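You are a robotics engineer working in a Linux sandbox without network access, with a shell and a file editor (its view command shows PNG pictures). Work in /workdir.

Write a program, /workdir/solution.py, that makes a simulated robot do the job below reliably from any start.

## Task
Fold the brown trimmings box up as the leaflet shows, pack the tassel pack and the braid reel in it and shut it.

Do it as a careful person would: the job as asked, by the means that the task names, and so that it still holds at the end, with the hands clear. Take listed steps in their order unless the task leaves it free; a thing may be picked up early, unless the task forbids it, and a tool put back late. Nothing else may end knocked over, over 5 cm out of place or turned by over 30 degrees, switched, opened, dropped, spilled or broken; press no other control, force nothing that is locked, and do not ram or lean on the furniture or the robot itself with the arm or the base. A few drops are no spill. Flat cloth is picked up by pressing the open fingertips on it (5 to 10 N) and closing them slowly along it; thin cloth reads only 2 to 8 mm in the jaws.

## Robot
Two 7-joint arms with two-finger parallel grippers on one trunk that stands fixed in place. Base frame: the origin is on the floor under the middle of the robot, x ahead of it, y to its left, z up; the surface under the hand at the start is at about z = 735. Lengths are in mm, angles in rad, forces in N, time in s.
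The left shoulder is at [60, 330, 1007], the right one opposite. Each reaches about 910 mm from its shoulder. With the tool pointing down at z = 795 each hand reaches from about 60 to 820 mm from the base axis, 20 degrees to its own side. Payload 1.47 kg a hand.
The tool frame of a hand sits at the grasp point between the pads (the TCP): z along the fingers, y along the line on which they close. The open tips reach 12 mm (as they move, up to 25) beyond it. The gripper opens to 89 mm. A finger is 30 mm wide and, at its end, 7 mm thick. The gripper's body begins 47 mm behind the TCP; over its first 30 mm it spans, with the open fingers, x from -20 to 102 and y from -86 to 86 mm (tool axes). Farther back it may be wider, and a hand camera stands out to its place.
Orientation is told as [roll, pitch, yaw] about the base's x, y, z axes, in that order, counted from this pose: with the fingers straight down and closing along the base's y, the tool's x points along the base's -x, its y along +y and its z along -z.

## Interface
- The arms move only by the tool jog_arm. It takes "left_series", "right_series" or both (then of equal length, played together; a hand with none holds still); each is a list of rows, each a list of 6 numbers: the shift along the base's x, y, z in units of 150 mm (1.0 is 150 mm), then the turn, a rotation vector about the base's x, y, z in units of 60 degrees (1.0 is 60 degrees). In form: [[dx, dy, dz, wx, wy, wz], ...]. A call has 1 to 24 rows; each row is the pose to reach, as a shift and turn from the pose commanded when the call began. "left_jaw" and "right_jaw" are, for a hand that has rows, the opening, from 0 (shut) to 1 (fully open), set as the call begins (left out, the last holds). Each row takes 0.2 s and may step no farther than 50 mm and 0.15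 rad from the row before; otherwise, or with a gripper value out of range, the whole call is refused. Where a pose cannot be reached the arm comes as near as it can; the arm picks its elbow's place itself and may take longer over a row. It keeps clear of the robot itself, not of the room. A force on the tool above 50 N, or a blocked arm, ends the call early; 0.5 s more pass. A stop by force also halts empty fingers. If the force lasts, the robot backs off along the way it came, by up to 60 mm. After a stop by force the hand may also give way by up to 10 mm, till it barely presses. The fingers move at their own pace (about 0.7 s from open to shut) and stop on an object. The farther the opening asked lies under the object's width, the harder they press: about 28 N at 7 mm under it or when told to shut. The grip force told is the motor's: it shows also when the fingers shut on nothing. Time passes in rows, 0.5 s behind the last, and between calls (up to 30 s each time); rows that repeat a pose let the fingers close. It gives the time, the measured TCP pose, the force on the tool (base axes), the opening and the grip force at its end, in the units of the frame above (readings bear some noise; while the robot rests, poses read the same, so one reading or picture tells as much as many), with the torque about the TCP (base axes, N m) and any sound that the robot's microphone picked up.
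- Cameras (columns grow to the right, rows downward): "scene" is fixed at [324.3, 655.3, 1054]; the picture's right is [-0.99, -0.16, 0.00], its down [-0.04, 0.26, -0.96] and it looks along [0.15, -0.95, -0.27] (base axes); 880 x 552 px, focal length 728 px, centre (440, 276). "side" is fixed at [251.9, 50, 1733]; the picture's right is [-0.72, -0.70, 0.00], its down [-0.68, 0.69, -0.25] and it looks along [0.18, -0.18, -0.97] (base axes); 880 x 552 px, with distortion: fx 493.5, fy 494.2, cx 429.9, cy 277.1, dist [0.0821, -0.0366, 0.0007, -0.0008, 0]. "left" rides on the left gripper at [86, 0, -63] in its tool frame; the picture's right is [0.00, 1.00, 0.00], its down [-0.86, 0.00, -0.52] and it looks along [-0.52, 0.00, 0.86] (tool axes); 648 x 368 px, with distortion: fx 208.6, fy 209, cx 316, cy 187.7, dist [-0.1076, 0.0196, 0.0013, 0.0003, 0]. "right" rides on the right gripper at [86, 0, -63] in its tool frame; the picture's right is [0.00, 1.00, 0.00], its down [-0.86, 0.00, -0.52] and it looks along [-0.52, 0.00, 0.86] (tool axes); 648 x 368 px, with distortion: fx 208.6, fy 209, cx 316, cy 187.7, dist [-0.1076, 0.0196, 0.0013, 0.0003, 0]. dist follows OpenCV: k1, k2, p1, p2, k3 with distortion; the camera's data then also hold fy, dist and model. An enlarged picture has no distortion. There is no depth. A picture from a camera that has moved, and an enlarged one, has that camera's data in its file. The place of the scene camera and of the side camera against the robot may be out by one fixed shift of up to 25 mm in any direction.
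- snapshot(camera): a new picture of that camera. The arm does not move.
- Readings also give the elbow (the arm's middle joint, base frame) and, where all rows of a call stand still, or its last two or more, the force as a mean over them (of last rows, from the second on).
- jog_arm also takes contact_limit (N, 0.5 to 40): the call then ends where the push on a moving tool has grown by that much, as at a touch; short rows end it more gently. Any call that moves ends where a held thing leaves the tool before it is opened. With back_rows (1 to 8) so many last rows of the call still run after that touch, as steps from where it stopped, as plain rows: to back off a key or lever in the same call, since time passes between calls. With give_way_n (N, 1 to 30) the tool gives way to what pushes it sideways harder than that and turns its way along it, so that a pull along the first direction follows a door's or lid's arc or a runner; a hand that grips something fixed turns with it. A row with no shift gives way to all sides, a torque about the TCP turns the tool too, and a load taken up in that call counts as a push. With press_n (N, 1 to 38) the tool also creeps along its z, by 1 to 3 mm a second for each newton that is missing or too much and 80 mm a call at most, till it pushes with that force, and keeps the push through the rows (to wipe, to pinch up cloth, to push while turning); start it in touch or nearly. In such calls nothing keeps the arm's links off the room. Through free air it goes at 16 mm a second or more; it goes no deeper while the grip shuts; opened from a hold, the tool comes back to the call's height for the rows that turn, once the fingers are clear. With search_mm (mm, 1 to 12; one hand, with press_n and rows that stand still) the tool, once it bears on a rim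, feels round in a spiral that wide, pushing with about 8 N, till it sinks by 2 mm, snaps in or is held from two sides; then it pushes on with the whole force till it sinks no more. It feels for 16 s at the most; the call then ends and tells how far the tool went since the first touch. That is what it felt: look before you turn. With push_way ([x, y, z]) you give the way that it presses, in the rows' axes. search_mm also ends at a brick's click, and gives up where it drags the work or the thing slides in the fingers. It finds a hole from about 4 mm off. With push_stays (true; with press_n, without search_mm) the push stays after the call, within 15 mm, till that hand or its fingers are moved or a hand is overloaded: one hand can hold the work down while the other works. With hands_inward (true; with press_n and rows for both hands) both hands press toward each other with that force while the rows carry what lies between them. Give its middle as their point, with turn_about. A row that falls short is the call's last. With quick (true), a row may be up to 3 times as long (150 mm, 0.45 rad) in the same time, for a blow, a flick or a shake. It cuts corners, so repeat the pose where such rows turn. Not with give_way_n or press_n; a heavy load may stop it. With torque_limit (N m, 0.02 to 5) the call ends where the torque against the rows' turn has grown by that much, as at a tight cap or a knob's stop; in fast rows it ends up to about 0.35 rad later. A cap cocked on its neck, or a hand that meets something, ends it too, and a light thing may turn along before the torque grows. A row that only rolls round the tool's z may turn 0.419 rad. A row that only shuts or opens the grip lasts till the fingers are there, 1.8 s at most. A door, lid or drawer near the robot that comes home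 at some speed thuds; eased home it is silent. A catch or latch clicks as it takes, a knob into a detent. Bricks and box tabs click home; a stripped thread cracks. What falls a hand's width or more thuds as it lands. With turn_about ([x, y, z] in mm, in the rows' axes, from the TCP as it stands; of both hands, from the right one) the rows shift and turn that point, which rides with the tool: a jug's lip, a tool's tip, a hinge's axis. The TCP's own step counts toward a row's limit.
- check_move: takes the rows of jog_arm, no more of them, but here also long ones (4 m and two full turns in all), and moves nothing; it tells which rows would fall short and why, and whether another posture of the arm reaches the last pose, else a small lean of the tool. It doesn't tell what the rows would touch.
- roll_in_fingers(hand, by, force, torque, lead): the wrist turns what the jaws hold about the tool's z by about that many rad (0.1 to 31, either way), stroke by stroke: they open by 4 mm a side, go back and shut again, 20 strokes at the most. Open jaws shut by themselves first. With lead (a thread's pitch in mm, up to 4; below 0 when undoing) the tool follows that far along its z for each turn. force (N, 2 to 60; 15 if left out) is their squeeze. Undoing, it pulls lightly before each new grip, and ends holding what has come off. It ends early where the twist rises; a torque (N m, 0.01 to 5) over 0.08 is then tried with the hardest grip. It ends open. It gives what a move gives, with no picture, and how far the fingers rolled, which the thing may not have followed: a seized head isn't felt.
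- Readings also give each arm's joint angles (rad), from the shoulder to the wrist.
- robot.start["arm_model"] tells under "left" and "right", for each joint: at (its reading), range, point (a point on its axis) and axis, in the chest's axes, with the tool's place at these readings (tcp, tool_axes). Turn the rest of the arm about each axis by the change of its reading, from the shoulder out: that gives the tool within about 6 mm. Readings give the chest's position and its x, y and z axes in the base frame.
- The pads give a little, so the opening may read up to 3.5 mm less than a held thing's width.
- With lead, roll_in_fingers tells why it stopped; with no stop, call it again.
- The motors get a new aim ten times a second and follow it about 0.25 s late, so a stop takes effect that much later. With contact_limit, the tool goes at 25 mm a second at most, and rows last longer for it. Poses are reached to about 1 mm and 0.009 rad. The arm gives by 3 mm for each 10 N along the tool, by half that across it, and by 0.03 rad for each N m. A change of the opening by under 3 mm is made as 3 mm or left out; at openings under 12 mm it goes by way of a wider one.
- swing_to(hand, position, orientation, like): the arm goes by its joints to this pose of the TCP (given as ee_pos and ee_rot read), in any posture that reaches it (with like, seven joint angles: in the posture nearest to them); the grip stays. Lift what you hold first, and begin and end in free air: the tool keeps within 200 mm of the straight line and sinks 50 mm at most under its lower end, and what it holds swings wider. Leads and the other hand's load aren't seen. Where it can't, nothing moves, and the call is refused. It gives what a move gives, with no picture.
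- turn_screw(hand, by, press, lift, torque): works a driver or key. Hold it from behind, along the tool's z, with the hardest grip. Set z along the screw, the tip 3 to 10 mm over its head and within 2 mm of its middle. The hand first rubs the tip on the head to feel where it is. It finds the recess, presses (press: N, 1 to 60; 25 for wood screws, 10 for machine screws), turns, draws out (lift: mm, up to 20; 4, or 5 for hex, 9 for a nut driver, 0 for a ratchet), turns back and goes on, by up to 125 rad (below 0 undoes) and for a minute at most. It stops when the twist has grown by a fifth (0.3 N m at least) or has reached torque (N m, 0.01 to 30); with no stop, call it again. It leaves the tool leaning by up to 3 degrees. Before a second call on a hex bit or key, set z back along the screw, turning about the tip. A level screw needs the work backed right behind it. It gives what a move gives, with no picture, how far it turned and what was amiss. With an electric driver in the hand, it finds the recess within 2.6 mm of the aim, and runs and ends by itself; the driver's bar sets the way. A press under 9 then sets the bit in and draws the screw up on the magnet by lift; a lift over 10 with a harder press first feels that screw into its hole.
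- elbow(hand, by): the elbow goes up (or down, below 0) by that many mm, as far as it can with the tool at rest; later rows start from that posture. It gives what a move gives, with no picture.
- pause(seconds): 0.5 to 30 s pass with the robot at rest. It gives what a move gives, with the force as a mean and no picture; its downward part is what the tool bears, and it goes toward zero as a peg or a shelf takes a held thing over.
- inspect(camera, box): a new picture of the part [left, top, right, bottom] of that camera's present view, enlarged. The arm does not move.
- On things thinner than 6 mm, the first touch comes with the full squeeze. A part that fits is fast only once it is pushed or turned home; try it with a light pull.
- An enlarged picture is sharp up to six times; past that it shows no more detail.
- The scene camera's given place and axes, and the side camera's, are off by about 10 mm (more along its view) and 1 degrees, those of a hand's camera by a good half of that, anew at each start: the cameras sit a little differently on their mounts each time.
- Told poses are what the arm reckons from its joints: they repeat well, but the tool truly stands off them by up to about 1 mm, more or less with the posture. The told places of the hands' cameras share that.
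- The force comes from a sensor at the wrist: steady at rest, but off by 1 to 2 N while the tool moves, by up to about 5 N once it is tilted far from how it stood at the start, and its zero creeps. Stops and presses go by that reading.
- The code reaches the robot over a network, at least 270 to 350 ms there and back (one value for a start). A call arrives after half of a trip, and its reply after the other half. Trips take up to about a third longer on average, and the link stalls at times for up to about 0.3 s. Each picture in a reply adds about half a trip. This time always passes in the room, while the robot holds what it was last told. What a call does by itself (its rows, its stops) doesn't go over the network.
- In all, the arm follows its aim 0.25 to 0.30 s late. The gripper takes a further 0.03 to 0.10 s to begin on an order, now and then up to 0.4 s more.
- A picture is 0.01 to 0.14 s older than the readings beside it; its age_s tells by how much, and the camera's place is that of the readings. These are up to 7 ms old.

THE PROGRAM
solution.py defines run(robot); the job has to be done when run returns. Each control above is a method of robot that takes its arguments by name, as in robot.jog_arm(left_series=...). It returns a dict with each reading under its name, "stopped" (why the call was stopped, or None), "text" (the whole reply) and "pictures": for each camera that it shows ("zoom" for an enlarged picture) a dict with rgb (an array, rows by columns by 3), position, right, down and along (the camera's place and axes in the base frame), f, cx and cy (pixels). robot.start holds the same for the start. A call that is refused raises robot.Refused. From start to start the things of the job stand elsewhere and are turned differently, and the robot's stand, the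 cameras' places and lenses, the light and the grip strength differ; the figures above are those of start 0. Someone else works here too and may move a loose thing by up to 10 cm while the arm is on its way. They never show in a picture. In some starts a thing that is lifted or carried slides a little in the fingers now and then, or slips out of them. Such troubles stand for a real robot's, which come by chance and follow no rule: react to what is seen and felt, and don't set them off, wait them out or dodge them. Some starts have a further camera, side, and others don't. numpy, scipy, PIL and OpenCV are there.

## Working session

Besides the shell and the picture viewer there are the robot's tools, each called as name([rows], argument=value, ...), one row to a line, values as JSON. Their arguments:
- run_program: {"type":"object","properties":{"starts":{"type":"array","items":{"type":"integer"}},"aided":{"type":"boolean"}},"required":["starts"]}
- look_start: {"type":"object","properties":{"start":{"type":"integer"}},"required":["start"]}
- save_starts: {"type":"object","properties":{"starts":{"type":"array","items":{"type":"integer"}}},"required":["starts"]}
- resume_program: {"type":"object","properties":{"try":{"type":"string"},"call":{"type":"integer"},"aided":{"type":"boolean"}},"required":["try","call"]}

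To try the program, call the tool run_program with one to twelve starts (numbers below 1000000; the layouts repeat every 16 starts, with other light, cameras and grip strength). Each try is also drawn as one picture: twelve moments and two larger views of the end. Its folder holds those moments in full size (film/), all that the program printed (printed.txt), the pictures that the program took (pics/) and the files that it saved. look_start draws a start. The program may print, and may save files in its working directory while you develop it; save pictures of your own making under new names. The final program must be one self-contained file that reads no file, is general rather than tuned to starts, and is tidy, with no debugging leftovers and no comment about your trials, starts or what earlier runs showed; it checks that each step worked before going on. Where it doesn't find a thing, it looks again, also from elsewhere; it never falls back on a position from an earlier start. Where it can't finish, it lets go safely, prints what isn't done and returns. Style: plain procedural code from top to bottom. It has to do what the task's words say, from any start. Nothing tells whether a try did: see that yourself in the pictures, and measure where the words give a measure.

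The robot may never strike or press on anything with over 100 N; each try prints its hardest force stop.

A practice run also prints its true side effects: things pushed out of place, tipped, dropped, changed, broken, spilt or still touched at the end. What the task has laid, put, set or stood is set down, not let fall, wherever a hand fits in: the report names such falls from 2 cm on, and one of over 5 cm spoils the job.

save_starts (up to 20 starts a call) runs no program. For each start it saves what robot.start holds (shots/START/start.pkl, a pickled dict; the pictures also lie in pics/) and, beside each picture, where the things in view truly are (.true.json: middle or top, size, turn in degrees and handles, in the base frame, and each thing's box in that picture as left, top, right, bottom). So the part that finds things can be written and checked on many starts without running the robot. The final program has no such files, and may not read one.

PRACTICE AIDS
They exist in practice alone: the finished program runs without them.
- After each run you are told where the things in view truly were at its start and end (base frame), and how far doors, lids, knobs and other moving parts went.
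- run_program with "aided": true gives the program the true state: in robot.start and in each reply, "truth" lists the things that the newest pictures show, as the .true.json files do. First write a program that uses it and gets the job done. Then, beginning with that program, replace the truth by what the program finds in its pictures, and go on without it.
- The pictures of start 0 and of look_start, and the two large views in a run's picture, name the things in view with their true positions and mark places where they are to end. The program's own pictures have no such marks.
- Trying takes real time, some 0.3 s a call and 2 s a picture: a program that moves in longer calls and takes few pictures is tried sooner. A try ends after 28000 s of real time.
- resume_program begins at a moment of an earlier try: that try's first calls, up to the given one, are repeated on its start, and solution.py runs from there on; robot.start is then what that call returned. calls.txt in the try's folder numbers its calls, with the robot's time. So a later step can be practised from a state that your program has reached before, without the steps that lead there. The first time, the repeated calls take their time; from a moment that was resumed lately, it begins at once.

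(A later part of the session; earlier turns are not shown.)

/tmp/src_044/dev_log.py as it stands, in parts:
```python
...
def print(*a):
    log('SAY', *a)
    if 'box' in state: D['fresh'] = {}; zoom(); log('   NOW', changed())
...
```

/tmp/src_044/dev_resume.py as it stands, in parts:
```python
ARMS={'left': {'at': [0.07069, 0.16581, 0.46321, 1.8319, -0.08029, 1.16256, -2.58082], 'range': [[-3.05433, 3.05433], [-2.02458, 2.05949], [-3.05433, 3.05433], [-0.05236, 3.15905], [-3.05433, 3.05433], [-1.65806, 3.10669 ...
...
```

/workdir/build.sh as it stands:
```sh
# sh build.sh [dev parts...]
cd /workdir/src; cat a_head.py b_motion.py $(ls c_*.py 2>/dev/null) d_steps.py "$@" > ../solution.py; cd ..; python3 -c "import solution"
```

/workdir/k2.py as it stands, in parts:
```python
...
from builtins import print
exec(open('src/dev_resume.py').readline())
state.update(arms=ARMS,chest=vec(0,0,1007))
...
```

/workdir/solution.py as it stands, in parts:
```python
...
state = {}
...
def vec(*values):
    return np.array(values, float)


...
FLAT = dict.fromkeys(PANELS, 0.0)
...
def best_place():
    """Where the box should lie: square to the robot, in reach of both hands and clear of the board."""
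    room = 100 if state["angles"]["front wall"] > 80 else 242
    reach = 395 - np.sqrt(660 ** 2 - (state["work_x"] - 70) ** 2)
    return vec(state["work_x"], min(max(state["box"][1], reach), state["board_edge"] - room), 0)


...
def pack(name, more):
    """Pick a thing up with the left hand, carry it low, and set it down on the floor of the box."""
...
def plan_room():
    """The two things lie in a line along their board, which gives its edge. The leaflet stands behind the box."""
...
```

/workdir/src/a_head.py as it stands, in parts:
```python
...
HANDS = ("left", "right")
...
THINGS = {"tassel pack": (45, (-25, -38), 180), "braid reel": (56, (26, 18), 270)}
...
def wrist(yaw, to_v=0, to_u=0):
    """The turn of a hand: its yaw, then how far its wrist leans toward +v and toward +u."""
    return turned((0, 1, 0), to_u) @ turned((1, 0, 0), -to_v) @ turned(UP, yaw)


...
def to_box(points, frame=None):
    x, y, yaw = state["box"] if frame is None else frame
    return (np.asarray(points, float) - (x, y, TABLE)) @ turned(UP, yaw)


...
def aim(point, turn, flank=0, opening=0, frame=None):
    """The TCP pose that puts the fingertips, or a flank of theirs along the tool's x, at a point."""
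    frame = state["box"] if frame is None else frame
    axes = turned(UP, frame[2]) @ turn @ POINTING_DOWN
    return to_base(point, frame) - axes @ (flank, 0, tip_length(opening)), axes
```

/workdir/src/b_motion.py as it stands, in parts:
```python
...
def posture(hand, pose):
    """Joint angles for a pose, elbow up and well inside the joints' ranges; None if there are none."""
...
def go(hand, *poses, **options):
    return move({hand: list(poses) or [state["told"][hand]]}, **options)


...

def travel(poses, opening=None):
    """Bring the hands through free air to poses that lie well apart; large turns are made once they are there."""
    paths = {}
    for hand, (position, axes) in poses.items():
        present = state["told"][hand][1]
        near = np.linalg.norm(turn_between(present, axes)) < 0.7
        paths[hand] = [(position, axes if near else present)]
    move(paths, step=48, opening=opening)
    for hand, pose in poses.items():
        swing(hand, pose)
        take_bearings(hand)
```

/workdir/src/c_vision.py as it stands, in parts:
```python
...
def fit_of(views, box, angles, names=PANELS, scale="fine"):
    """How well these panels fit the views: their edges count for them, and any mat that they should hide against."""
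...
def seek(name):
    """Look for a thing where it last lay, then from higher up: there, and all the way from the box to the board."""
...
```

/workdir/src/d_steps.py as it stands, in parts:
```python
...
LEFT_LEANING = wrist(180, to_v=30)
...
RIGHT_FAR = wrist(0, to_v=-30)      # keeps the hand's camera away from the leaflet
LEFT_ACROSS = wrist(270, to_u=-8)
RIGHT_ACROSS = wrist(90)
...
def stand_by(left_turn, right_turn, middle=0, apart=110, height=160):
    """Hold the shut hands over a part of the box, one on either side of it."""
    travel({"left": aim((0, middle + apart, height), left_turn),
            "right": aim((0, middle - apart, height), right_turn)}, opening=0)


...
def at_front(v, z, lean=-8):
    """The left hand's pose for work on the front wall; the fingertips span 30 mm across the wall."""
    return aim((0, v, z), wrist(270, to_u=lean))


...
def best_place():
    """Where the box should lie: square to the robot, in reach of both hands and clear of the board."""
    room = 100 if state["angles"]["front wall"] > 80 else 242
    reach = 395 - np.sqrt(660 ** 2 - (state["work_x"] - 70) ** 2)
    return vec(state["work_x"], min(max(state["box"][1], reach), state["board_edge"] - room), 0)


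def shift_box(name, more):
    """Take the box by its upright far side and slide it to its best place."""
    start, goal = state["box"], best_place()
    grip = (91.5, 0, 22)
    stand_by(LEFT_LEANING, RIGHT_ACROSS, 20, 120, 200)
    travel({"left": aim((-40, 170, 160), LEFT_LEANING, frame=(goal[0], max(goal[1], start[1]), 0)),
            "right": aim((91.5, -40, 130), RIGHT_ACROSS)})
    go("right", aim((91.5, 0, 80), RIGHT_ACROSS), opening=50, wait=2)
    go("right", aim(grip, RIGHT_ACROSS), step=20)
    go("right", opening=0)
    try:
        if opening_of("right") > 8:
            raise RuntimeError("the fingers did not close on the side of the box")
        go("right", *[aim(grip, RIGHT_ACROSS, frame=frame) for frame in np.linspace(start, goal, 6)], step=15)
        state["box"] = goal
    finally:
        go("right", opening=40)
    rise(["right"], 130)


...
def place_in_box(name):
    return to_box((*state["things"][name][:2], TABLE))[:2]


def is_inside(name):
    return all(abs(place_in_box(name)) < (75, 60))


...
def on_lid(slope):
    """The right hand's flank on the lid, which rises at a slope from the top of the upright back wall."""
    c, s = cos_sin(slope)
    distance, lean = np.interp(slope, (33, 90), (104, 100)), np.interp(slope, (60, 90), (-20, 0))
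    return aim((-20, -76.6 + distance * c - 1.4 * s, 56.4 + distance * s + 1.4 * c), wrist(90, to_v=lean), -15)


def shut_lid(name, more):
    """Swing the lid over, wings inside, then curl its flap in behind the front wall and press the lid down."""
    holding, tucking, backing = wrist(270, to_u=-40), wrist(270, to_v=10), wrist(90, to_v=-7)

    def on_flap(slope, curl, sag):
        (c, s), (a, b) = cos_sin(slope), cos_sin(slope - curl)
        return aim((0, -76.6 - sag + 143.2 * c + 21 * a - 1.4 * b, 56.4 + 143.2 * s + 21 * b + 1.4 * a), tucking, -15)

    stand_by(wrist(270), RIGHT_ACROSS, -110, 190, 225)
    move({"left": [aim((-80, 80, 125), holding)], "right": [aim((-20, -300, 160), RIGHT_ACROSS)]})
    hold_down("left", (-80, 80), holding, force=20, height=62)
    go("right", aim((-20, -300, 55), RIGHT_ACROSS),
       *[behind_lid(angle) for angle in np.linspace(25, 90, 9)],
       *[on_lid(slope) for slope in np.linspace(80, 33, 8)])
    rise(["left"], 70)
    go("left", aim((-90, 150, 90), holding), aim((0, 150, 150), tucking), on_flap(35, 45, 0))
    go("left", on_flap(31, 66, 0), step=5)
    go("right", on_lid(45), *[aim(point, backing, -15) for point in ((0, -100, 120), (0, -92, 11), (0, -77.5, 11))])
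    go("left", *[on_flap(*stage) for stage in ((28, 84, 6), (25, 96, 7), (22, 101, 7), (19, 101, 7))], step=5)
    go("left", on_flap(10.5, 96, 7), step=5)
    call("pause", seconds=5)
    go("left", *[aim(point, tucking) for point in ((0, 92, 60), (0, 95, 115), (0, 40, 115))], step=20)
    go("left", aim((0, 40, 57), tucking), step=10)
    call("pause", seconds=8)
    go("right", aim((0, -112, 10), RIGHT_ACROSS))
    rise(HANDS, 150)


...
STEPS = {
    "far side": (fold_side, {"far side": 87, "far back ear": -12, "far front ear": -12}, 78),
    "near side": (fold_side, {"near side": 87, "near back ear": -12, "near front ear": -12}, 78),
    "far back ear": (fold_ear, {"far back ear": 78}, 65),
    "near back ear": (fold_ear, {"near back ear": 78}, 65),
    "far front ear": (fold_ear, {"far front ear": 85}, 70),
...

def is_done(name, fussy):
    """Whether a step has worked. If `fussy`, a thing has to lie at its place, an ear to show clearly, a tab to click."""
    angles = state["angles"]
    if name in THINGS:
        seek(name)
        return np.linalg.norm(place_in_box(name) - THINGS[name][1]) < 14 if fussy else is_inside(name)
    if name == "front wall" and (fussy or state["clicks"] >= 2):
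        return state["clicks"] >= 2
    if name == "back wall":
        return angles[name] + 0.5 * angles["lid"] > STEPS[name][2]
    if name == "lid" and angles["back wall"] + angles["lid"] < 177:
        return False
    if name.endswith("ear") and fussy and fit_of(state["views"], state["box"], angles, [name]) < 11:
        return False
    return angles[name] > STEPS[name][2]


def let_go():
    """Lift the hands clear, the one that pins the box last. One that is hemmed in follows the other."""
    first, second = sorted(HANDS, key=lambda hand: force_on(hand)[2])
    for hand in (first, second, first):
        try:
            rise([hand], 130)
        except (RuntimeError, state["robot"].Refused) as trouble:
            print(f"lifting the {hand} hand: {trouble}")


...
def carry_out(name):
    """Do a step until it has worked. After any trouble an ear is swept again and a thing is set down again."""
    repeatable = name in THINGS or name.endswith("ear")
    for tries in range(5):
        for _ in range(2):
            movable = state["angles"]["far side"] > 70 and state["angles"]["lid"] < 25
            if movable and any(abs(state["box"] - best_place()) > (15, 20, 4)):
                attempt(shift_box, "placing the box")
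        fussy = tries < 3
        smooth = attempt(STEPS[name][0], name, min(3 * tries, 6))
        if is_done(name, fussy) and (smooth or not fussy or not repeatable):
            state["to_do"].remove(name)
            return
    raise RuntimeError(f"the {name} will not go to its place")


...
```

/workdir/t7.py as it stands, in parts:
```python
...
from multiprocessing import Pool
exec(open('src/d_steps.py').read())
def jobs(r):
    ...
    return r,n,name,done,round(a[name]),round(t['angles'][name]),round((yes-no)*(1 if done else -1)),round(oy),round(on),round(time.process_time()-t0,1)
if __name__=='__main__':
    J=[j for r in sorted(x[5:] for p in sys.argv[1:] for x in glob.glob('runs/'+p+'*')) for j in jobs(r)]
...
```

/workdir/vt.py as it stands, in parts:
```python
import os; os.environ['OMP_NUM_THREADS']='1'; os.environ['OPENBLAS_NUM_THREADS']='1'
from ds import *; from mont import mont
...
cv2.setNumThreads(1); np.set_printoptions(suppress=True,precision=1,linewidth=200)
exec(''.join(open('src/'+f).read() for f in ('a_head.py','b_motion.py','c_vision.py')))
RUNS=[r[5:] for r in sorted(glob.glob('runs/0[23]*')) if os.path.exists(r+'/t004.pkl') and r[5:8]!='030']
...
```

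```bash
cd /workdir && python3 - <<'E'
import re,glob,numpy as np
exec(open('solution.py').read())
L={}
for f in sorted(glob.glob('runs/04[015]*/log.txt')):
    n=int(f.split('start')[1].split('/')[0])%16; t=open(f).read()
    num=lambda s: vec(*map(float,re.findall(r'-?\d+\.?\d*',s)))
    a=re.search(r"THING[^\n]*?pack[^\[\n]*\[([^\]]*)\]",t); c=re.search(r"THING[^\n]*?reel[^\[\n]*\[([^\]]*)\]",t); b=re.search(r"survey = \[([^\]]*)\]",t)
    if not (a and b and c): print('skip',f); continue
    state['things']={'a':num(a[1]),'b':num(c[1])}; state['box']=num(b[1]); plan_room(); b0=state['box']
    state['angles']=dict(FLAT); p1=best_place(); state['box']=p1; state['angles']['front wall']=90; p2=best_place()
    L[n]=(b0,state['board'],state['board_edge'],p1,p2)
for n,(b0,bd,e,p1,p2) in sorted(L.items(),key=lambda x:x[1][0][0]):
    print(n,'box',b0.round().astype(int),'board',bd[:2].round().astype(int),'d',(bd-b0)[:2].round().astype(int),'edge',round(e),'work',p1[:2].round().astype(int),round(p2[1]),'r',round(np.hypot(*b0[:2])))
E
```

```text
5 box [ 335 -138   15] board [381 210] d [ 46 348] edge 90 work [ 390 -152] -152 r 362
15 box [ 336 -110    8] board [427 286] d [ 90 396] edge 214 work [ 392 -110] -110 r 354
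13 box [ 352 -223   -7] board [363 160] d [ 11 383] edge 40 work [ 403 -202] -175 r 417
8 box [ 361 -147   -4] board [432 238] d [ 71 385] edge 124 work [ 408 -147] -147 r 390
11 box [ 377 -192  -13] board [478 160] d [102 352] edge 43 work [ 418 -199] -166 r 423
4 box [ 386 -117   13] board [410 248] d [ 24 365] edge 129 work [ 424 -117] -117 r 403
3 box [ 396 -238   14] board [380 110] d [-17 348] edge 30 work [ 430 -212] -158 r 462
6 box [ 411 -180   34] board [416 215] d [  4 395] edge 104 work [ 440 -152] -152 r 449
10 box [ 418 -112    8] board [481 267] d [ 63 379] edge 148 work [ 444 -112] -112 r 432
9 box [430 -73 -14] board [478 272] d [ 47 346] edge 171 work [452 -73] -73 r 436
1 box [ 444 -255  -14] board [458 119] d [ 14 374] edge 11 work [ 460 -231] -137 r 511
7 box [ 474 -207   10] board [422 211] d [-51 418] edge 127 work [ 479 -123] -123 r 517
0 box [ 482 -311    6] board [486 148] d [  3 459] edge 37 work [ 485 -205] -118 r 574
2 box [ 490 -172    1] board [432 188] d [-58 361] edge 90 work [ 490 -152] -114 r 520
12 box [ 492 -184   -2] board [513 262] d [ 21 446] edge 140 work [ 491 -113] -113 r 525
14 box [ 532 -238    1] board [498  86] d [-34 324] edge -32 work [ 517 -274] -132 r 583
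```

```bash
cd /workdir && cat > k3.py <<'E'
import os,sys; os.environ['OPENBLAS_NUM_THREADS']='1'
from multiprocessing import Pool
exec(''.join(open('src/'+f).read() for f in ('a_head.py','b_motion.py','c_vision.py','d_steps.py'))); exec(open('src/dev_resume.py').readline())
P=[]
def move(paths,**k):
    for h,p in paths.items():
        for q in p[::-1][::4]: P.append((h,q))
        state['told'][h]=p[-1]
    return dict(stopped=None)
def measured(h): return state['told'][h]
def opening_of(h): return 0
def force_on(h): return np.random.randn(3)*9
def give(h,f): return np.zeros(3)
def call(*a,**k): state['clicks']=2
def swing(h,p): move({h:[p]})
def meet_edge(hand,at,out,distance,force): go(hand,at(distance+5,5),at(distance,0)); return np.zeros(3)
_pt=press_top
def push_tabs_home(): go('left',at_front(48,7)); _pt()
def one(j):
    box,names=j; out=[]
    for name in names:
        state.update(arms=ARMS,chest=vec(0,0,1007),box=vec(*box),clicks=0,angles=dict(FLAT),work_x=box[0],board_edge=box[1]+242)
        for n in list(STEPS)[:list(STEPS).index(name) if name in STEPS else 1]: state['angles'].update(STEPS[n][1])
        state['told']={h:aim((0,0,200),wrist(180)) for h in HANDS}; P.clear()
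        if name=='look': P.extend([('left',aim((-85,90,225),wrist(180,30,-18))),('right',aim((-10,-170,240),wrist(180,-30)))])
        elif name=='survey': stand_by(LEFT_ACROSS,RIGHT_ACROSS,-40,130,200); stand_by(LEFT_LEANING,RIGHT_FAR)
        else: (STEPS[name][0] if name in STEPS else shift_box)(name,0)
        bad=[(h[0],*to_box(p[0]+25*p[1][:,2]).round().astype(int).tolist()) for h,p in P if posture(h,p) is None]
        if bad: out.append(f'{name}:{len(bad)}{bad[0]}')
    return box,out
if __name__=='__main__':
    A=['survey','far side','look','shift']; B=['look']+list(STEPS)[1:7]+['shift']; C=['look']+list(STEPS)[7:11]+['lid']
    J=[((x,y,a),A) for x,y in ((320,-60),(320,-260),(500,-325),(550,-250),(550,-60)) for a in (-35,0,35)]
    J+=[((x,y,0),B) for x,y in ((517,-274),(535,-285),(375,-285),(375,-60),(535,-60))]+[((x,y,0),C) for x,y in ((535,-142),(375,-190),(375,-60),(535,-60))]
    for b,o in Pool(2).imap(one,J): print(b,*o,flush=True)
E
time timeout 570 python3 k3.py
```

```text
(320, -60, -35) survey:1('r', 0, -110, 159) far side:2('r', 0, -110, 159)
(320, -60, 0)
(320, -60, 35)
(320, -260, -35)
(320, -260, 0)
(320, -260, 35)
(500, -325, -35) survey:4('l', -3, 90, 199) far side:6('l', 0, 110, 159) shift:2('l', 80, 114, 199)
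(500, -325, 0) survey:1('l', -3, 90, 199)
(500, -325, 35) survey:2('l', -3, 90, 199)
(550, -250, -35) survey:3('l', -3, 90, 199) far side:6('l', 0, 110, 159) shift:2('l', 80, 114, 199)
(550, -250, 0)
(550, -250, 35) look:1('r', -10, -170, 239)
(550, -60, -35)
(550, -60, 0)
(550, -60, 35) far side:10('r', 167, -11, 99)
(517, -274, 0) front wall:1('l', 0, 16, 73)
(535, -285, 0) far front ear:2('l', 134, 104, 99) front wall:2('l', 0, 16, 73)
(375, -285, 0)
(375, -60, 0)
(535, -60, 0)
(535, -142, 0)
(375, -190, 0)
(375, -60, 0)
(535, -60, 0)<string>:224: RuntimeWarning: invalid value encountered in divide
<string>:224: RuntimeWarning: invalid value encountered in divide

real	0m4.677s
user	0m8.760s
sys	0m0.055s
```

```bash
cd /workdir && cp -r src /tmp/src_045 && cat > sub.py <<'E'
def sub(p,*pairs):
    s=open(p).read()
    for a,b in pairs:
        assert s.count(a)==1,(p,a)
        s=s.replace(a,b)
    open(p,'w').write(s)
E
python3 - <<'E'
from sub import sub
sub('src/b_motion.py',
('''def travel(poses, opening=None):
    """Bring the hands through free air to poses that lie well apart; large turns are made once they are there."""
    paths = {}
''','''def within_reach(hand, pose):
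    """A pose in free air, drawn toward the space ahead of the shoulder as far as the arm needs."""
    position, axes = pose
    way = (vec(*state["arms"][hand]["point"][0]) + (400, 0, 0) - position) * (1, 1, 0)
    nearer = ((position + part * way, axes) for part in (0, 0.1, 0.2, 0.3))
    return next((other for other in nearer if posture(hand, other) is not None), pose)


def travel(poses, opening=None):
    """Bring the hands through free air to poses that lie well apart; large turns are made once they are there."""
    poses = {hand: within_reach(hand, pose) for hand, pose in poses.items()}
    paths = {}
'''))
s=open('src/d_steps.py').read()
sub('src/d_steps.py',
('''    return vec(state["work_x"], min(max(state["box"][1], reach), state["board_edge"] - room), 0)
''','''    y = min(max(state["box"][1], reach), state["board_edge"] - room)
    # A box that the board keeps far from the left arm can come closer to the table's edge once its near side is up.
    closer = np.clip(reach - y - 90, 0, 35) if state["angles"]["near side"] > 70 else 0
    return vec(state["work_x"] - closer, y, 0)
'''),
('''    go("right", on_lid(45), *[aim(point''','''    go("right", on_lid(45),
       *[aim(point'''),
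(s[s.index("def is_done"):s.index("def let_go")],'''def has_worked(name, smooth, tries):
    """Whether a step has worked. Its first tries have to leave no doubt, later ones only a result that will do."""
    angles, fussy = state["angles"], tries < 3
    if name in THINGS:
        seek(name)
        return smooth and np.linalg.norm(place_in_box(name) - THINGS[name][1]) < 14 if fussy else is_inside(name)
    if name == "front wall" and (fussy or state["clicks"] >= 2):
        return state["clicks"] >= 2
    if name == "back wall":
        return angles[name] + 0.5 * angles["lid"] > STEPS[name][2]
    if name == "lid" and angles["back wall"] + angles["lid"] < 177:
        return False
    if name.endswith("ear"):
        faint = fit_of(state["views"], state["box"], angles, [name]) < 11
        if (faint and tries == 0) or (fussy and not smooth):
            return False
    return angles[name] > STEPS[name][2]


'''),
('''    repeatable = name in THINGS or name.endswith("ear")
''',''),
('''        fussy = tries < 3
        smooth = attempt''','''        smooth = attempt'''),
('is_done(name, fussy) and (smooth or not fussy or not repeatable)','has_worked(name, smooth, tries)'))
sub('k3.py',("P.extend([('left',aim((-85,90,225),wrist(180,30,-18))),('right',aim((-10,-170,240),wrist(180,-30)))])","travel(dict([('left',aim((-85,90,225),wrist(180,30,-18))),('right',aim((-10,-170,240),wrist(180,-30)))]))"),
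("(-35,0,35)","(-35,-16,16,35)"),("((517,-274),(535,-285),","((482,-274),(500,-285),"),("{bad[0]}","{bad[:4]}"),("print(b,*o,flush=True)","o and print(b,*o,flush=True)"),
("def swing(h,p): move({h:[p]})","def travel(poses,opening=None): move({h:[within_reach(h,p)] for h,p in poses.items()})"))
E
python3 k3.py 2>/dev/null
```

```text
(320, -60, -35) far side:1[('r', 167, -11, 99)]
(500, -325, -35) far side:4[('l', -10, 11, 99), ('l', -10, 11, 6), ('l', -10, 11, 6), ('l', -10, 11, 99)]
(550, -250, -35) far side:4[('l', -10, 11, 99), ('l', -10, 11, 6), ('l', -10, 11, 6), ('l', -10, 11, 99)]
(550, -60, 35) far side:10[('r', 167, -11, 99), ('r', 167, -11, 39), ('r', 162, -11, -1), ('r', 146, -11, 38)]
```

```bash
cd /workdir && sh build.sh && awk 'length>120{print FNR": "length}' solution.py; python3 - <<'E'
import ast,re,builtins
s=open('solution.py').read(); t=ast.parse(s)
defs=[n.name for n in ast.walk(t) if isinstance(n,ast.FunctionDef)]+[x.id for n in t.body if isinstance(n,ast.Assign) for x in n.targets]
print('unused',[d for d in defs if len(re.findall(r'\b'+d+r'\b',s))<2])
for f in ast.walk(t):
    if isinstance(f,ast.FunctionDef):
        st={n.id for n in ast.walk(f) if isinstance(n,ast.Name) and isinstance(n.ctx,ast.Store)}|{a.arg for a in f.args.args}
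        ld={n.id for n in ast.walk(f) if isinstance(n,ast.Name) and isinstance(n.ctx,ast.Load)}
        if st-ld-{'_','name','more'}: print(f.name,st-ld-{'_','name','more'})
keys=set(re.findall(r'state\["(\w+)"\]',s)); print(sorted(keys)); print(re.findall(r'.*(?:open\(|pickle|print\().*',s))
E
cp solution.py /tmp/solution_047.py
```

```text
1246: 124
unused []
['angles', 'arms', 'board', 'board_edge', 'box', 'chest', 'clicks', 'flat', 'mounts', 'reading', 'robot', 'things', 'to_do', 'told', 'views', 'work_x']
['            print(f"lifting the {hand} hand: {trouble}")', '        print(f"{name}: {trouble}")', '        print("The box is folded, packed and shut.")', '        print(f"Stopped, as {trouble}. Not done: {\', \'.join(state[\'to_do\'])}.")']
```

run_program(starts=[206,208,209,210,211,205,207,222,214,200,203,215], aided=false)

```text
start 206: the program ran to its end; ended at 836 s after 342 calls; force stops 0; side effects: none; picture: runs/047_start206/film.png
truly, at the start (base frame, mm): brown trimmings box middle [532.0, -237.0, 736.0], turned -179.0 degrees; tassel pack middle [514.0, 132.0, 752.0], turned -14.0 degrees; brown trimmings box inside top [532.0, -239.0, 738.0], turned -179.0 degrees; braid reel middle [482.0, 43.0, 752.0], turned -30.0 degrees; trimmings board middle [499.0, 90.0, 739.0], turned -20.0 degrees; brown trimmings box lid middle [535.0, -440.0, 736.0], turned to 0.0 degrees (shut 90.0, open 0.0); brown trimmings box right lid wing middle [427.0, -445.0, 736.0], turned to 0.0 degrees (shut 90.0, open 0.0); brown trimmings box back wall middle [534.0, -341.0, 736.0], turned to -0.0 degrees (shut 90.0, open 0.0); brown trimmings box inner wall middle [530.0, -72.0, 736.0], turned to -0.0 degrees (shut 90.0, open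 0.0); brown trimmings box right back ear middle [414.0, -341.0, 736.0], turned to 0.0 degrees (shut 90.0, open 0.0); brown trimmings box lid flap middle [536.0, -535.0, 736.0], turned to 0.0 degrees (shut 90.0, open 0.0); brown trimmings box left lid wing middle [643.0, -442.0, 736.0], turned to 0.0 degrees (shut 90.0, open 0.0); brown trimmings box wall top middle [530.0, -102.0, 736.0], turned to -0.0 degrees (shut 90.0, open 0.0); brown trimmings box left back ear middle [652.0, -338.0, 736.0], turned to 0.0 degrees (shut 90.0, open 0.0); brown trimmings box right front ear middle [412.0, -136.0, 736.0], turned to -0.0 degrees (shut 90.0, open 0.0); brown trimmings box front wall middle [531.0, -133.0, 736.0], turned to -0.0 degrees (shut 90.0, open 0.0)
truly, at the end (base frame, mm): brown trimmings box middle [516.0, -131.0, 736.0], turned -180.0 degrees; tassel pack middle [492.0, -170.0, 746.0], turned 1.0 degrees; brown trimmings box inside top [516.0, -133.0, 738.0], turned -180.0 degrees; braid reel middle [543.0, -110.0, 746.0], turned 61.0 degrees; brown trimmings box wall top middle [515.0, -57.0, 792.0], turned to 84.6 degrees (shut 90.0, open 0.0); brown trimmings box right front ear middle [453.0, -58.0, 764.0], turned to 89.6 degrees (shut 90.0, open 0.0); brown trimmings box front wall middle [515.0, -54.0, 764.0], turned to 89.5 degrees (shut 90.0, open 0.0); brown trimmings box inner wall middle [515.0, -61.0, 765.0], turned to 94.6 degrees (shut 90.0, open 0.0); brown trimmings box lid flap middle [515.0, -66.0, 765.0], turned to 86.1 degrees (shut 90.0, open 0.0); brown trimmings box lid middle [516.0, -138.0, 790.0], turned to 93.7 degrees (shut 90.0, open 0.0); brown trimmings box right lid wing middle [429.0, -136.0, 769.0], turned to 90.1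 degrees (shut 90.0, open 0.0); brown trimmings box right side middle [424.0, -132.0, 764.0], turned to 89.5 degrees (shut 90.0, open 0.0); brown trimmings box back wall middle [516.0, -209.0, 764.0], turned to 87.8 degrees (shut 90.0, open 0.0); brown trimmings box right back ear middle [454.0, -205.0, 764.0], turned to 89.5 degrees (shut 90.0, open 0.0); brown trimmings box left front ear middle [577.0, -57.0, 764.0], turned to 89.6 degrees (shut 90.0, open 0.0); brown trimmings box left back ear middle [578.0, -204.0, 764.0], turned to 89.5 degrees (shut 90.0, open 0.0)
truly, parts that move: brown trimmings box lid turns from 90 (shut) to 0 (open) degrees: 0 at the start, -0.5 to 93.7 on the way, 93.7 at the end; brown trimmings box right lid wing turns from 90 (shut) to 0 (open) degrees: 0 at the start, 0 to 156.6 on the way, 90.1 at the end; brown trimmings box back wall turns from 90 (shut) to 0 (open) degrees: -0 at the start, -0.1 to 90.4 on the way, 87.8 at the end; brown trimmings box inner wall turns from 90 (shut) to 0 (open) degrees: -0 at the start, -0 to 108.5 on the way, 94.6 at the end; brown trimmings box right back ear turns from 90 (shut) to 0 (open) degrees: 0 at the start, -27.9 to 134.6 on the way, 89.5 at the end; brown trimmings box lid flap turns from 90 (shut) to 0 (open) degrees: 0 at the start, 0 to 96.6 on the way, 86.1 at the end; brown trimmings box left lid wing turns from 90 (shut) to 0 (open) degrees: 0 at the start, 0 to 155.8 on the way, 90.8 at the end; brown trimmings box wall top turns from 90 (shut) to 0 (open) degrees: -0 at the start, -0 to 96.5 on the way, 84.6 at the end
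The box is folded, packed and shut.

start 208: the program ran to its end; ended at 815 s after 340 calls; force stops 0; side effects: none; picture: runs/047_start208/film.png
truly, at the start (base frame, mm): brown trimmings box middle [484.0, -312.0, 736.0], turned -174.0 degrees; tassel pack middle [445.0, 173.0, 752.0], turned 65.0 degrees; brown trimmings box inside top [484.0, -314.0, 738.0], turned -174.0 degrees; braid reel middle [526.0, 124.0, 752.0], turned 49.0 degrees; brown trimmings box back wall middle [494.0, -416.0, 736.0], turned to -0.0 degrees (shut 90.0, open 0.0); brown trimmings box lid middle [504.0, -514.0, 736.0], turned to 0.0 degrees (shut 90.0, open 0.0); brown trimmings box right back ear middle [375.0, -426.0, 736.0], turned to 0.0 degrees (shut 90.0, open 0.0); brown trimmings box left back ear middle [612.0, -402.0, 736.0], turned to 0.0 degrees (shut 90.0, open 0.0); brown trimmings box right side middle [365.0, -324.0, 736.0], turned to -0.0 degrees (shut 90.0, open 0.0); brown trimmings box right lid wing middle [397.0, -528.0, 736.0], turned to 0.0 degrees (shut 90.0, open 0.0); brown trimmings box left side middle [602.0, -300.0, 736.0], turned to -0.0 degrees (shut 90.0, open 0.0); brown trimmings box left lid wing middle [612.0, -507.0, 736.0], turned to 0.0 degrees (shut 90.0, open 0.0); trimmings board middle [483.0, 150.0, 739.0], turned 59.0 degrees; brown trimmings box front wall middle [473.0, -208.0, 736.0], turned to -0.0 degrees (shut 90.0, open 0.0); brown trimmings box lid flap middle [513.0, -608.0, 736.0], turned to 0.0 degrees (shut 90.0, open 0.0); brown trimmings box right front ear middle [355.0, -222.0, 736.0], turned to -0.0 degrees (shut 90.0, open 0.0)
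truly, at the end (base frame, mm): brown trimmings box middle [483.0, -119.0, 736.0], turned 180.0 degrees; tassel pack middle [459.0, -158.0, 746.0], turned 0.0 degrees; brown trimmings box inside top [483.0, -120.0, 738.0], turned 180.0 degrees; braid reel middle [510.0, -95.0, 746.0], turned 138.0 degrees; brown trimmings box wall top middle [483.0, -45.0, 792.0], turned to 84.9 degrees (shut 90.0, open 0.0); brown trimmings box right front ear middle [421.0, -45.0, 764.0], turned to 89.6 degrees (shut 90.0, open 0.0); brown trimmings box front wall middle [483.0, -42.0, 764.0], turned to 89.5 degrees (shut 90.0, open 0.0); brown trimmings box inner wall middle [483.0, -49.0, 765.0], turned to 94.3 degrees (shut 90.0, open 0.0); brown trimmings box right lid wing middle [396.0, -123.0, 769.0], turned to 89.5 degrees (shut 90.0, open 0.0); brown trimmings box lid flap middle [483.0, -53.0, 765.0], turned to 86.2 degrees (shut 90.0, open 0.0); brown trimmings box lid middle [483.0, -126.0, 790.0], turned to 93.6 degrees (shut 90.0, open 0.0); brown trimmings box right side middle [391.0, -118.0, 764.0], turned to 89.5 degrees (shut 90.0, open 0.0); brown trimmings box back wall middle [483.0, -196.0, 764.0], turned to 87.8 degrees (shut 90.0, open 0.0); brown trimmings box right back ear middle [421.0, -192.0, 764.0], turned to 89.7 degrees (shut 90.0, open 0.0); brown trimmings box left front ear middle [546.0, -45.0, 764.0], turned to 89.6 degrees (shut 90.0, open 0.0); brown trimmings box left back ear middle [545.0, -192.0, 764.0], turned to 89.7 degrees (shut 90.0, open 0.0)
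truly, parts that move: brown trimmings box back wall turns from 90 (shut) to 0 (open) degrees: -0 at the start, -0.1 to 90.4 on the way, 87.8 at the end; brown trimmings box lid turns from 90 (shut) to 0 (open) degrees: 0 at the start, -0.4 to 93.6 on the way, 93.6 at the end; brown trimmings box right back ear turns from 90 (shut) to 0 (open) degrees: 0 at the start, -27.9 to 137 on the way, 89.7 at the end; brown trimmings box left back ear turns from 90 (shut) to 0 (open) degrees: 0 at the start, -34.1 to 135.8 on the way, 89.7 at the end; brown trimmings box right side turns from 90 (shut) to 0 (open) degrees: -0 at the start, -0 to 146.9 on the way, 89.5 at the end; brown trimmings box right lid wing turns from 90 (shut) to 0 (open) degrees: 0 at the start, 0 to 156.9 on the way, 89.5 at the end; brown trimmings box left side turns from 90 (shut) to 0 (open) degrees: -0 at the start, -0 to 148.4 on the way, 89.5 at the end; brown trimmings box left lid wing turns from 90 (shut) to 0 (open) degrees: 0 at the start, 0 to 156.9 on the way, 91.4 at the end
The box is folded, packed and shut.

start 209: the program ran to its end; ended at 768 s after 325 calls; force stops 0; side effects: none; picture: runs/047_start209/film.png
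truly, at the start (base frame, mm): brown trimmings box middle [443.0, -253.0, 736.0], turned 166.0 degrees; tassel pack middle [501.0, 98.0, 752.0], turned -112.0 degrees; brown trimmings box inside top [443.0, -255.0, 738.0], turned 166.0 degrees; braid reel middle [417.0, 143.0, 752.0], turned -128.0 degrees; trimmings board middle [461.0, 119.0, 739.0], turned -118.0 degrees; brown trimmings box right side middle [327.0, -225.0, 736.0], turned to -0.0 degrees (shut 90.0, open 0.0); brown trimmings box front wall middle [468.0, -152.0, 736.0], turned to -0.0 degrees (shut 90.0, open 0.0); brown trimmings box right front ear middle [352.0, -126.0, 736.0], turned to -0.0 degrees (shut 90.0, open 0.0); brown trimmings box wall top middle [475.0, -122.0, 736.0], turned to -0.0 degrees (shut 90.0, open 0.0); brown trimmings box back wall middle [418.0, -355.0, 736.0], turned to -0.0 degrees (shut 90.0, open 0.0); brown trimmings box right back ear middle [303.0, -325.0, 736.0], turned to 0.0 degrees (shut 90.0, open 0.0); brown trimmings box inner wall middle [483.0, -93.0, 736.0], turned to -0.0 degrees (shut 90.0, open 0.0); brown trimmings box left side middle [559.0, -282.0, 736.0], turned to -0.0 degrees (shut 90.0, open 0.0); brown trimmings box left front ear middle [583.0, -182.0, 736.0], turned to -0.0 degrees (shut 90.0, open 0.0); brown trimmings box left back ear middle [534.0, -381.0, 736.0], turned to 0.0 degrees (shut 90.0, open 0.0); brown trimmings box lid middle [395.0, -451.0, 736.0], turned to -0.0 degrees (shut 90.0, open 0.0)
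truly, at the end (base frame, mm): brown trimmings box middle [458.0, -134.0, 736.0], turned -180.0 degrees; tassel pack middle [433.0, -170.0, 746.0], turned -180.0 degrees; brown trimmings box inside top [458.0, -135.0, 738.0], turned -180.0 degrees; braid reel middle [485.0, -111.0, 746.0], turned -38.0 degrees; brown trimmings box wall top middle [458.0, -60.0, 792.0], turned to 85.5 degrees (shut 90.0, open 0.0); brown trimmings box right front ear middle [395.0, -60.0, 764.0], turned to 89.6 degrees (shut 90.0, open 0.0); brown trimmings box front wall middle [458.0, -57.0, 764.0], turned to 89.5 degrees (shut 90.0, open 0.0); brown trimmings box right lid wing middle [372.0, -138.0, 769.0], turned to 92.1 degrees (shut 90.0, open 0.0); brown trimmings box inner wall middle [458.0, -64.0, 765.0], turned to 93.7 degrees (shut 90.0, open 0.0); brown trimmings box lid middle [458.0, -141.0, 790.0], turned to 93.6 degrees (shut 90.0, open 0.0); brown trimmings box lid flap middle [458.0, -68.0, 765.0], turned to 86.2 degrees (shut 90.0, open 0.0); brown trimmings box right side middle [366.0, -134.0, 764.0], turned to 89.5 degrees (shut 90.0, open 0.0); brown trimmings box back wall middle [458.0, -211.0, 764.0], turned to 87.8 degrees (shut 90.0, open 0.0); brown trimmings box right back ear middle [396.0, -207.0, 764.0], turned to 89.5 degrees (shut 90.0, open 0.0); brown trimmings box left back ear middle [520.0, -207.0, 764.0], turned to 89.5 degrees (shut 90.0, open 0.0); brown trimmings box left front ear middle [520.0, -60.0, 764.0], turned to 89.6 degrees (shut 90.0, open 0.0)
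truly, parts that move: brown trimmings box right side turns from 90 (shut) to 0 (open) degrees: -0 at the start, -0 to 147.1 on the way, 89.5 at the end; brown trimmings box front wall turns from 90 (shut) to 0 (open) degrees: -0 at the start, -0 to 90.5 on the way, 89.5 at the end; brown trimmings box right front ear turns from 90 (shut) to 0 (open) degrees: -0 at the start, -28.5 to 141.6 on the way, 89.6 at the end; brown trimmings box wall top turns from 90 (shut) to 0 (open) degrees: -0 at the start, -0 to 96 on the way, 85.5 at the end; brown trimmings box back wall turns from 90 (shut) to 0 (open) degrees: -0 at the start, -0.2 to 90.4 on the way, 87.8 at the end; brown trimmings box right back ear turns from 90 (shut) to 0 (open) degrees: 0 at the start, -28.5 to 138.5 on the way, 89.5 at the end; brown trimmings box inner wall turns from 90 (shut) to 0 (open) degrees: -0 at the start, -0 to 109.3 on the way, 93.7 at the end; brown trimmings box left side turns from 90 (shut) to 0 (open) degrees: -0 at the start, -0 to 150.8 on the way, 88.8 at the end
The box is folded, packed and shut.

start 210: the program ran to its end; ended at 782 s after 325 calls; force stops 0; side effects: none; picture: runs/047_start210/film.png
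truly, at the start (base frame, mm): brown trimmings box middle [489.0, -171.0, 736.0], turned -179.0 degrees; tassel pack middle [478.0, 175.0, 752.0], turned -101.0 degrees; brown trimmings box inside top [489.0, -173.0, 738.0], turned -179.0 degrees; braid reel middle [387.0, 204.0, 752.0], turned -117.0 degrees; trimmings board middle [435.0, 189.0, 739.0], turned -107.0 degrees; brown trimmings box right front ear middle [369.0, -70.0, 736.0], turned to -0.0 degrees (shut 90.0, open 0.0); brown trimmings box right side middle [370.0, -172.0, 736.0], turned to -0.0 degrees (shut 90.0, open 0.0); brown trimmings box front wall middle [488.0, -67.0, 736.0], turned to -0.0 degrees (shut 90.0, open 0.0); brown trimmings box wall top middle [488.0, -36.0, 736.0], turned to -0.0 degrees (shut 90.0, open 0.0); brown trimmings box inner wall middle [488.0, -6.0, 736.0], turned to -0.0 degrees (shut 90.0, open 0.0); brown trimmings box right back ear middle [371.0, -275.0, 736.0], turned to 0.0 degrees (shut 90.0, open 0.0); brown trimmings box back wall middle [490.0, -276.0, 736.0], turned to -0.0 degrees (shut 90.0, open 0.0); brown trimmings box left front ear middle [607.0, -68.0, 736.0], turned to -0.0 degrees (shut 90.0, open 0.0); brown trimmings box left side middle [609.0, -170.0, 736.0], turned to -0.0 degrees (shut 90.0, open 0.0); brown trimmings box right lid wing middle [383.0, -379.0, 736.0], turned to 0.0 degrees (shut 90.0, open 0.0); brown trimmings box left back ear middle [609.0, -273.0, 736.0], turned to 0.0 degrees (shut 90.0, open 0.0)
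truly, at the end (base frame, mm): brown trimmings box middle [487.0, -111.0, 736.0], turned 180.0 degrees; tassel pack middle [462.0, -150.0, 746.0], turned -180.0 degrees; braid reel middle [515.0, -90.0, 746.0], turned -27.0 degrees; brown trimmings box wall top middle [487.0, -38.0, 792.0], turned to 84.9 degrees (shut 90.0, open 0.0); brown trimmings box right front ear middle [425.0, -38.0, 764.0], turned to 89.6 degrees (shut 90.0, open 0.0); brown trimmings box front wall middle [487.0, -35.0, 764.0], turned to 89.5 degrees (shut 90.0, open 0.0); brown trimmings box inner wall middle [487.0, -42.0, 765.0], turned to 94.3 degrees (shut 90.0, open 0.0); brown trimmings box right lid wing middle [400.0, -115.0, 769.0], turned to 91.1 degrees (shut 90.0, open 0.0); brown trimmings box lid flap middle [487.0, -46.0, 765.0], turned to 86.2 degrees (shut 90.0, open 0.0); brown trimmings box lid middle [487.0, -118.0, 790.0], turned to 93.6 degrees (shut 90.0, open 0.0); brown trimmings box right side middle [395.0, -111.0, 764.0], turned to 89.5 degrees (shut 90.0, open 0.0); brown trimmings box back wall middle [487.0, -189.0, 764.0], turned to 87.8 degrees (shut 90.0, open 0.0); brown trimmings box right back ear middle [424.0, -185.0, 764.0], turned to 89.5 degrees (shut 90.0, open 0.0); brown trimmings box left back ear middle [549.0, -185.0, 764.0], turned to 89.5 degrees (shut 90.0, open 0.0); brown trimmings box left front ear middle [550.0, -38.0, 764.0], turned to 89.6 degrees (shut 90.0, open 0.0); brown trimmings box left lid wing middle [574.0, -116.0, 769.0], turned to 90.8 degrees (shut 90.0, open 0.0)
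truly, parts that move: brown trimmings box right front ear turns from 90 (shut) to 0 (open) degrees: -0 at the start, -27.9 to 143.2 on the way, 89.6 at the end; brown trimmings box right side turns from 90 (shut) to 0 (open) degrees: -0 at the start, -0 to 146.9 on the way, 89.5 at the end; brown trimmings box front wall turns from 90 (shut) to 0 (open) degrees: -0 at the start, -0 to 90.5 on the way, 89.5 at the end; brown trimmings box wall top turns from 90 (shut) to 0 (open) degrees: -0 at the start, -0 to 96.2 on the way, 84.9 at the end; brown trimmings box inner wall turns from 90 (shut) to 0 (open) degrees: -0 at the start, -0 to 107 on the way, 94.3 at the end; brown trimmings box right back ear turns from 90 (shut) to 0 (open) degrees: 0 at the start, -27.9 to 134.1 on the way, 89.5 at the end; brown trimmings box back wall turns from 90 (shut) to 0 (open) degrees: -0 at the start, -0.1 to 90.4 on the way, 87.8 at the end; brown trimmings box left front ear turns from 90 (shut) to 0 (open) degrees: -0 at the start, -45.1 to 144.2 on the way, 89.6 at the end
The box is folded, packed and shut.

start 211: the program ran to its end; ended at 788 s after 333 calls; force stops 0; side effects: none; picture: runs/047_start211/film.png
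truly, at the start (base frame, mm): brown trimmings box middle [395.0, -239.0, 736.0], turned -166.0 degrees; tassel pack middle [330.0, 106.0, 752.0], turned 101.0 degrees; brown trimmings box inside top [396.0, -240.0, 738.0], turned -166.0 degrees; braid reel middle [425.0, 114.0, 752.0], turned 85.0 degrees; brown trimmings box back wall middle [421.0, -340.0, 736.0], turned to -0.0 degrees (shut 90.0, open 0.0); brown trimmings box left side middle [511.0, -209.0, 736.0], turned to -0.0 degrees (shut 90.0, open 0.0); brown trimmings box left back ear middle [536.0, -308.0, 736.0], turned to 0.0 degrees (shut 90.0, open 0.0); brown trimmings box right side middle [280.0, -269.0, 736.0], turned to -0.0 degrees (shut 90.0, open 0.0); brown trimmings box front wall middle [369.0, -138.0, 736.0], turned to -0.0 degrees (shut 90.0, open 0.0); brown trimmings box right back ear middle [306.0, -368.0, 736.0], turned to 0.0 degrees (shut 90.0, open 0.0); trimmings board middle [375.0, 110.0, 739.0], turned 95.0 degrees; brown trimmings box lid middle [446.0, -436.0, 736.0], turned to 0.0 degrees (shut 90.0, open 0.0); brown trimmings box wall top middle [361.0, -108.0, 736.0], turned to -0.0 degrees (shut 90.0, open 0.0); brown trimmings box left front ear middle [485.0, -110.0, 736.0], turned to -0.0 degrees (shut 90.0, open 0.0); brown trimmings box left lid wing middle [551.0, -412.0, 736.0], turned to 0.0 degrees (shut 90.0, open 0.0); brown trimmings box right front ear middle [254.0, -169.0, 736.0], turned to -0.0 degrees (shut 90.0, open 0.0)
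truly, at the end (base frame, mm): brown trimmings box middle [430.0, -157.0, 736.0], turned -180.0 degrees; tassel pack middle [405.0, -195.0, 746.0], turned -180.0 degrees; brown trimmings box inside top [430.0, -159.0, 738.0], turned -180.0 degrees; braid reel middle [455.0, -134.0, 746.0], turned 175.0 degrees; brown trimmings box wall top middle [429.0, -83.0, 792.0], turned to 84.9 degrees (shut 90.0, open 0.0); brown trimmings box right front ear middle [367.0, -84.0, 764.0], turned to 89.6 degrees (shut 90.0, open 0.0); brown trimmings box right lid wing middle [343.0, -162.0, 769.0], turned to 91.9 degrees (shut 90.0, open 0.0); brown trimmings box front wall middle [429.0, -80.0, 764.0], turned to 89.5 degrees (shut 90.0, open 0.0); brown trimmings box inner wall middle [429.0, -87.0, 765.0], turned to 94.3 degrees (shut 90.0, open 0.0); brown trimmings box lid middle [430.0, -164.0, 790.0], turned to 93.6 degrees (shut 90.0, open 0.0); brown trimmings box lid flap middle [429.0, -92.0, 765.0], turned to 86.2 degrees (shut 90.0, open 0.0); brown trimmings box right side middle [338.0, -157.0, 764.0], turned to 89.5 degrees (shut 90.0, open 0.0); brown trimmings box back wall middle [430.0, -235.0, 764.0], turned to 87.8 degrees (shut 90.0, open 0.0); brown trimmings box right back ear middle [368.0, -231.0, 764.0], turned to 89.5 degrees (shut 90.0, open 0.0); brown trimmings box left back ear middle [492.0, -230.0, 764.0], turned to 89.5 degrees (shut 90.0, open 0.0); brown trimmings box left front ear middle [492.0, -83.0, 764.0], turned to 89.6 degrees (shut 90.0, open 0.0)
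truly, parts that move: brown trimmings box back wall turns from 90 (shut) to 0 (open) degrees: -0 at the start, -0.1 to 90.4 on the way, 87.8 at the end; brown trimmings box left side turns from 90 (shut) to 0 (open) degrees: -0 at the start, -0 to 149.8 on the way, 88.9 at the end; brown trimmings box left back ear turns from 90 (shut) to 0 (open) degrees: 0 at the start, -40 to 137.4 on the way, 89.5 at the end; brown trimmings box right side turns from 90 (shut) to 0 (open) degrees: -0 at the start, -0 to 147.3 on the way, 89.5 at the end; brown trimmings box front wall turns from 90 (shut) to 0 (open) degrees: -0 at the start, -0 to 90.5 on the way, 89.5 at the end; brown trimmings box right back ear turns from 90 (shut) to 0 (open) degrees: 0 at the start, -29.6 to 135 on the way, 89.5 at the end; brown trimmings box lid turns from 90 (shut) to 0 (open) degrees: 0 at the start, -0.4 to 93.6 on the way, 93.6 at the end; brown trimmings box wall top turns from 90 (shut) to 0 (open) degrees: -0 at the start, -0 to 96.6 on the way, 84.9 at the end
The box is folded, packed and shut.

start 205: the program ran to its end; ended at 829 s after 346 calls; force stops 0; side effects: none; picture: runs/047_start205/film.png
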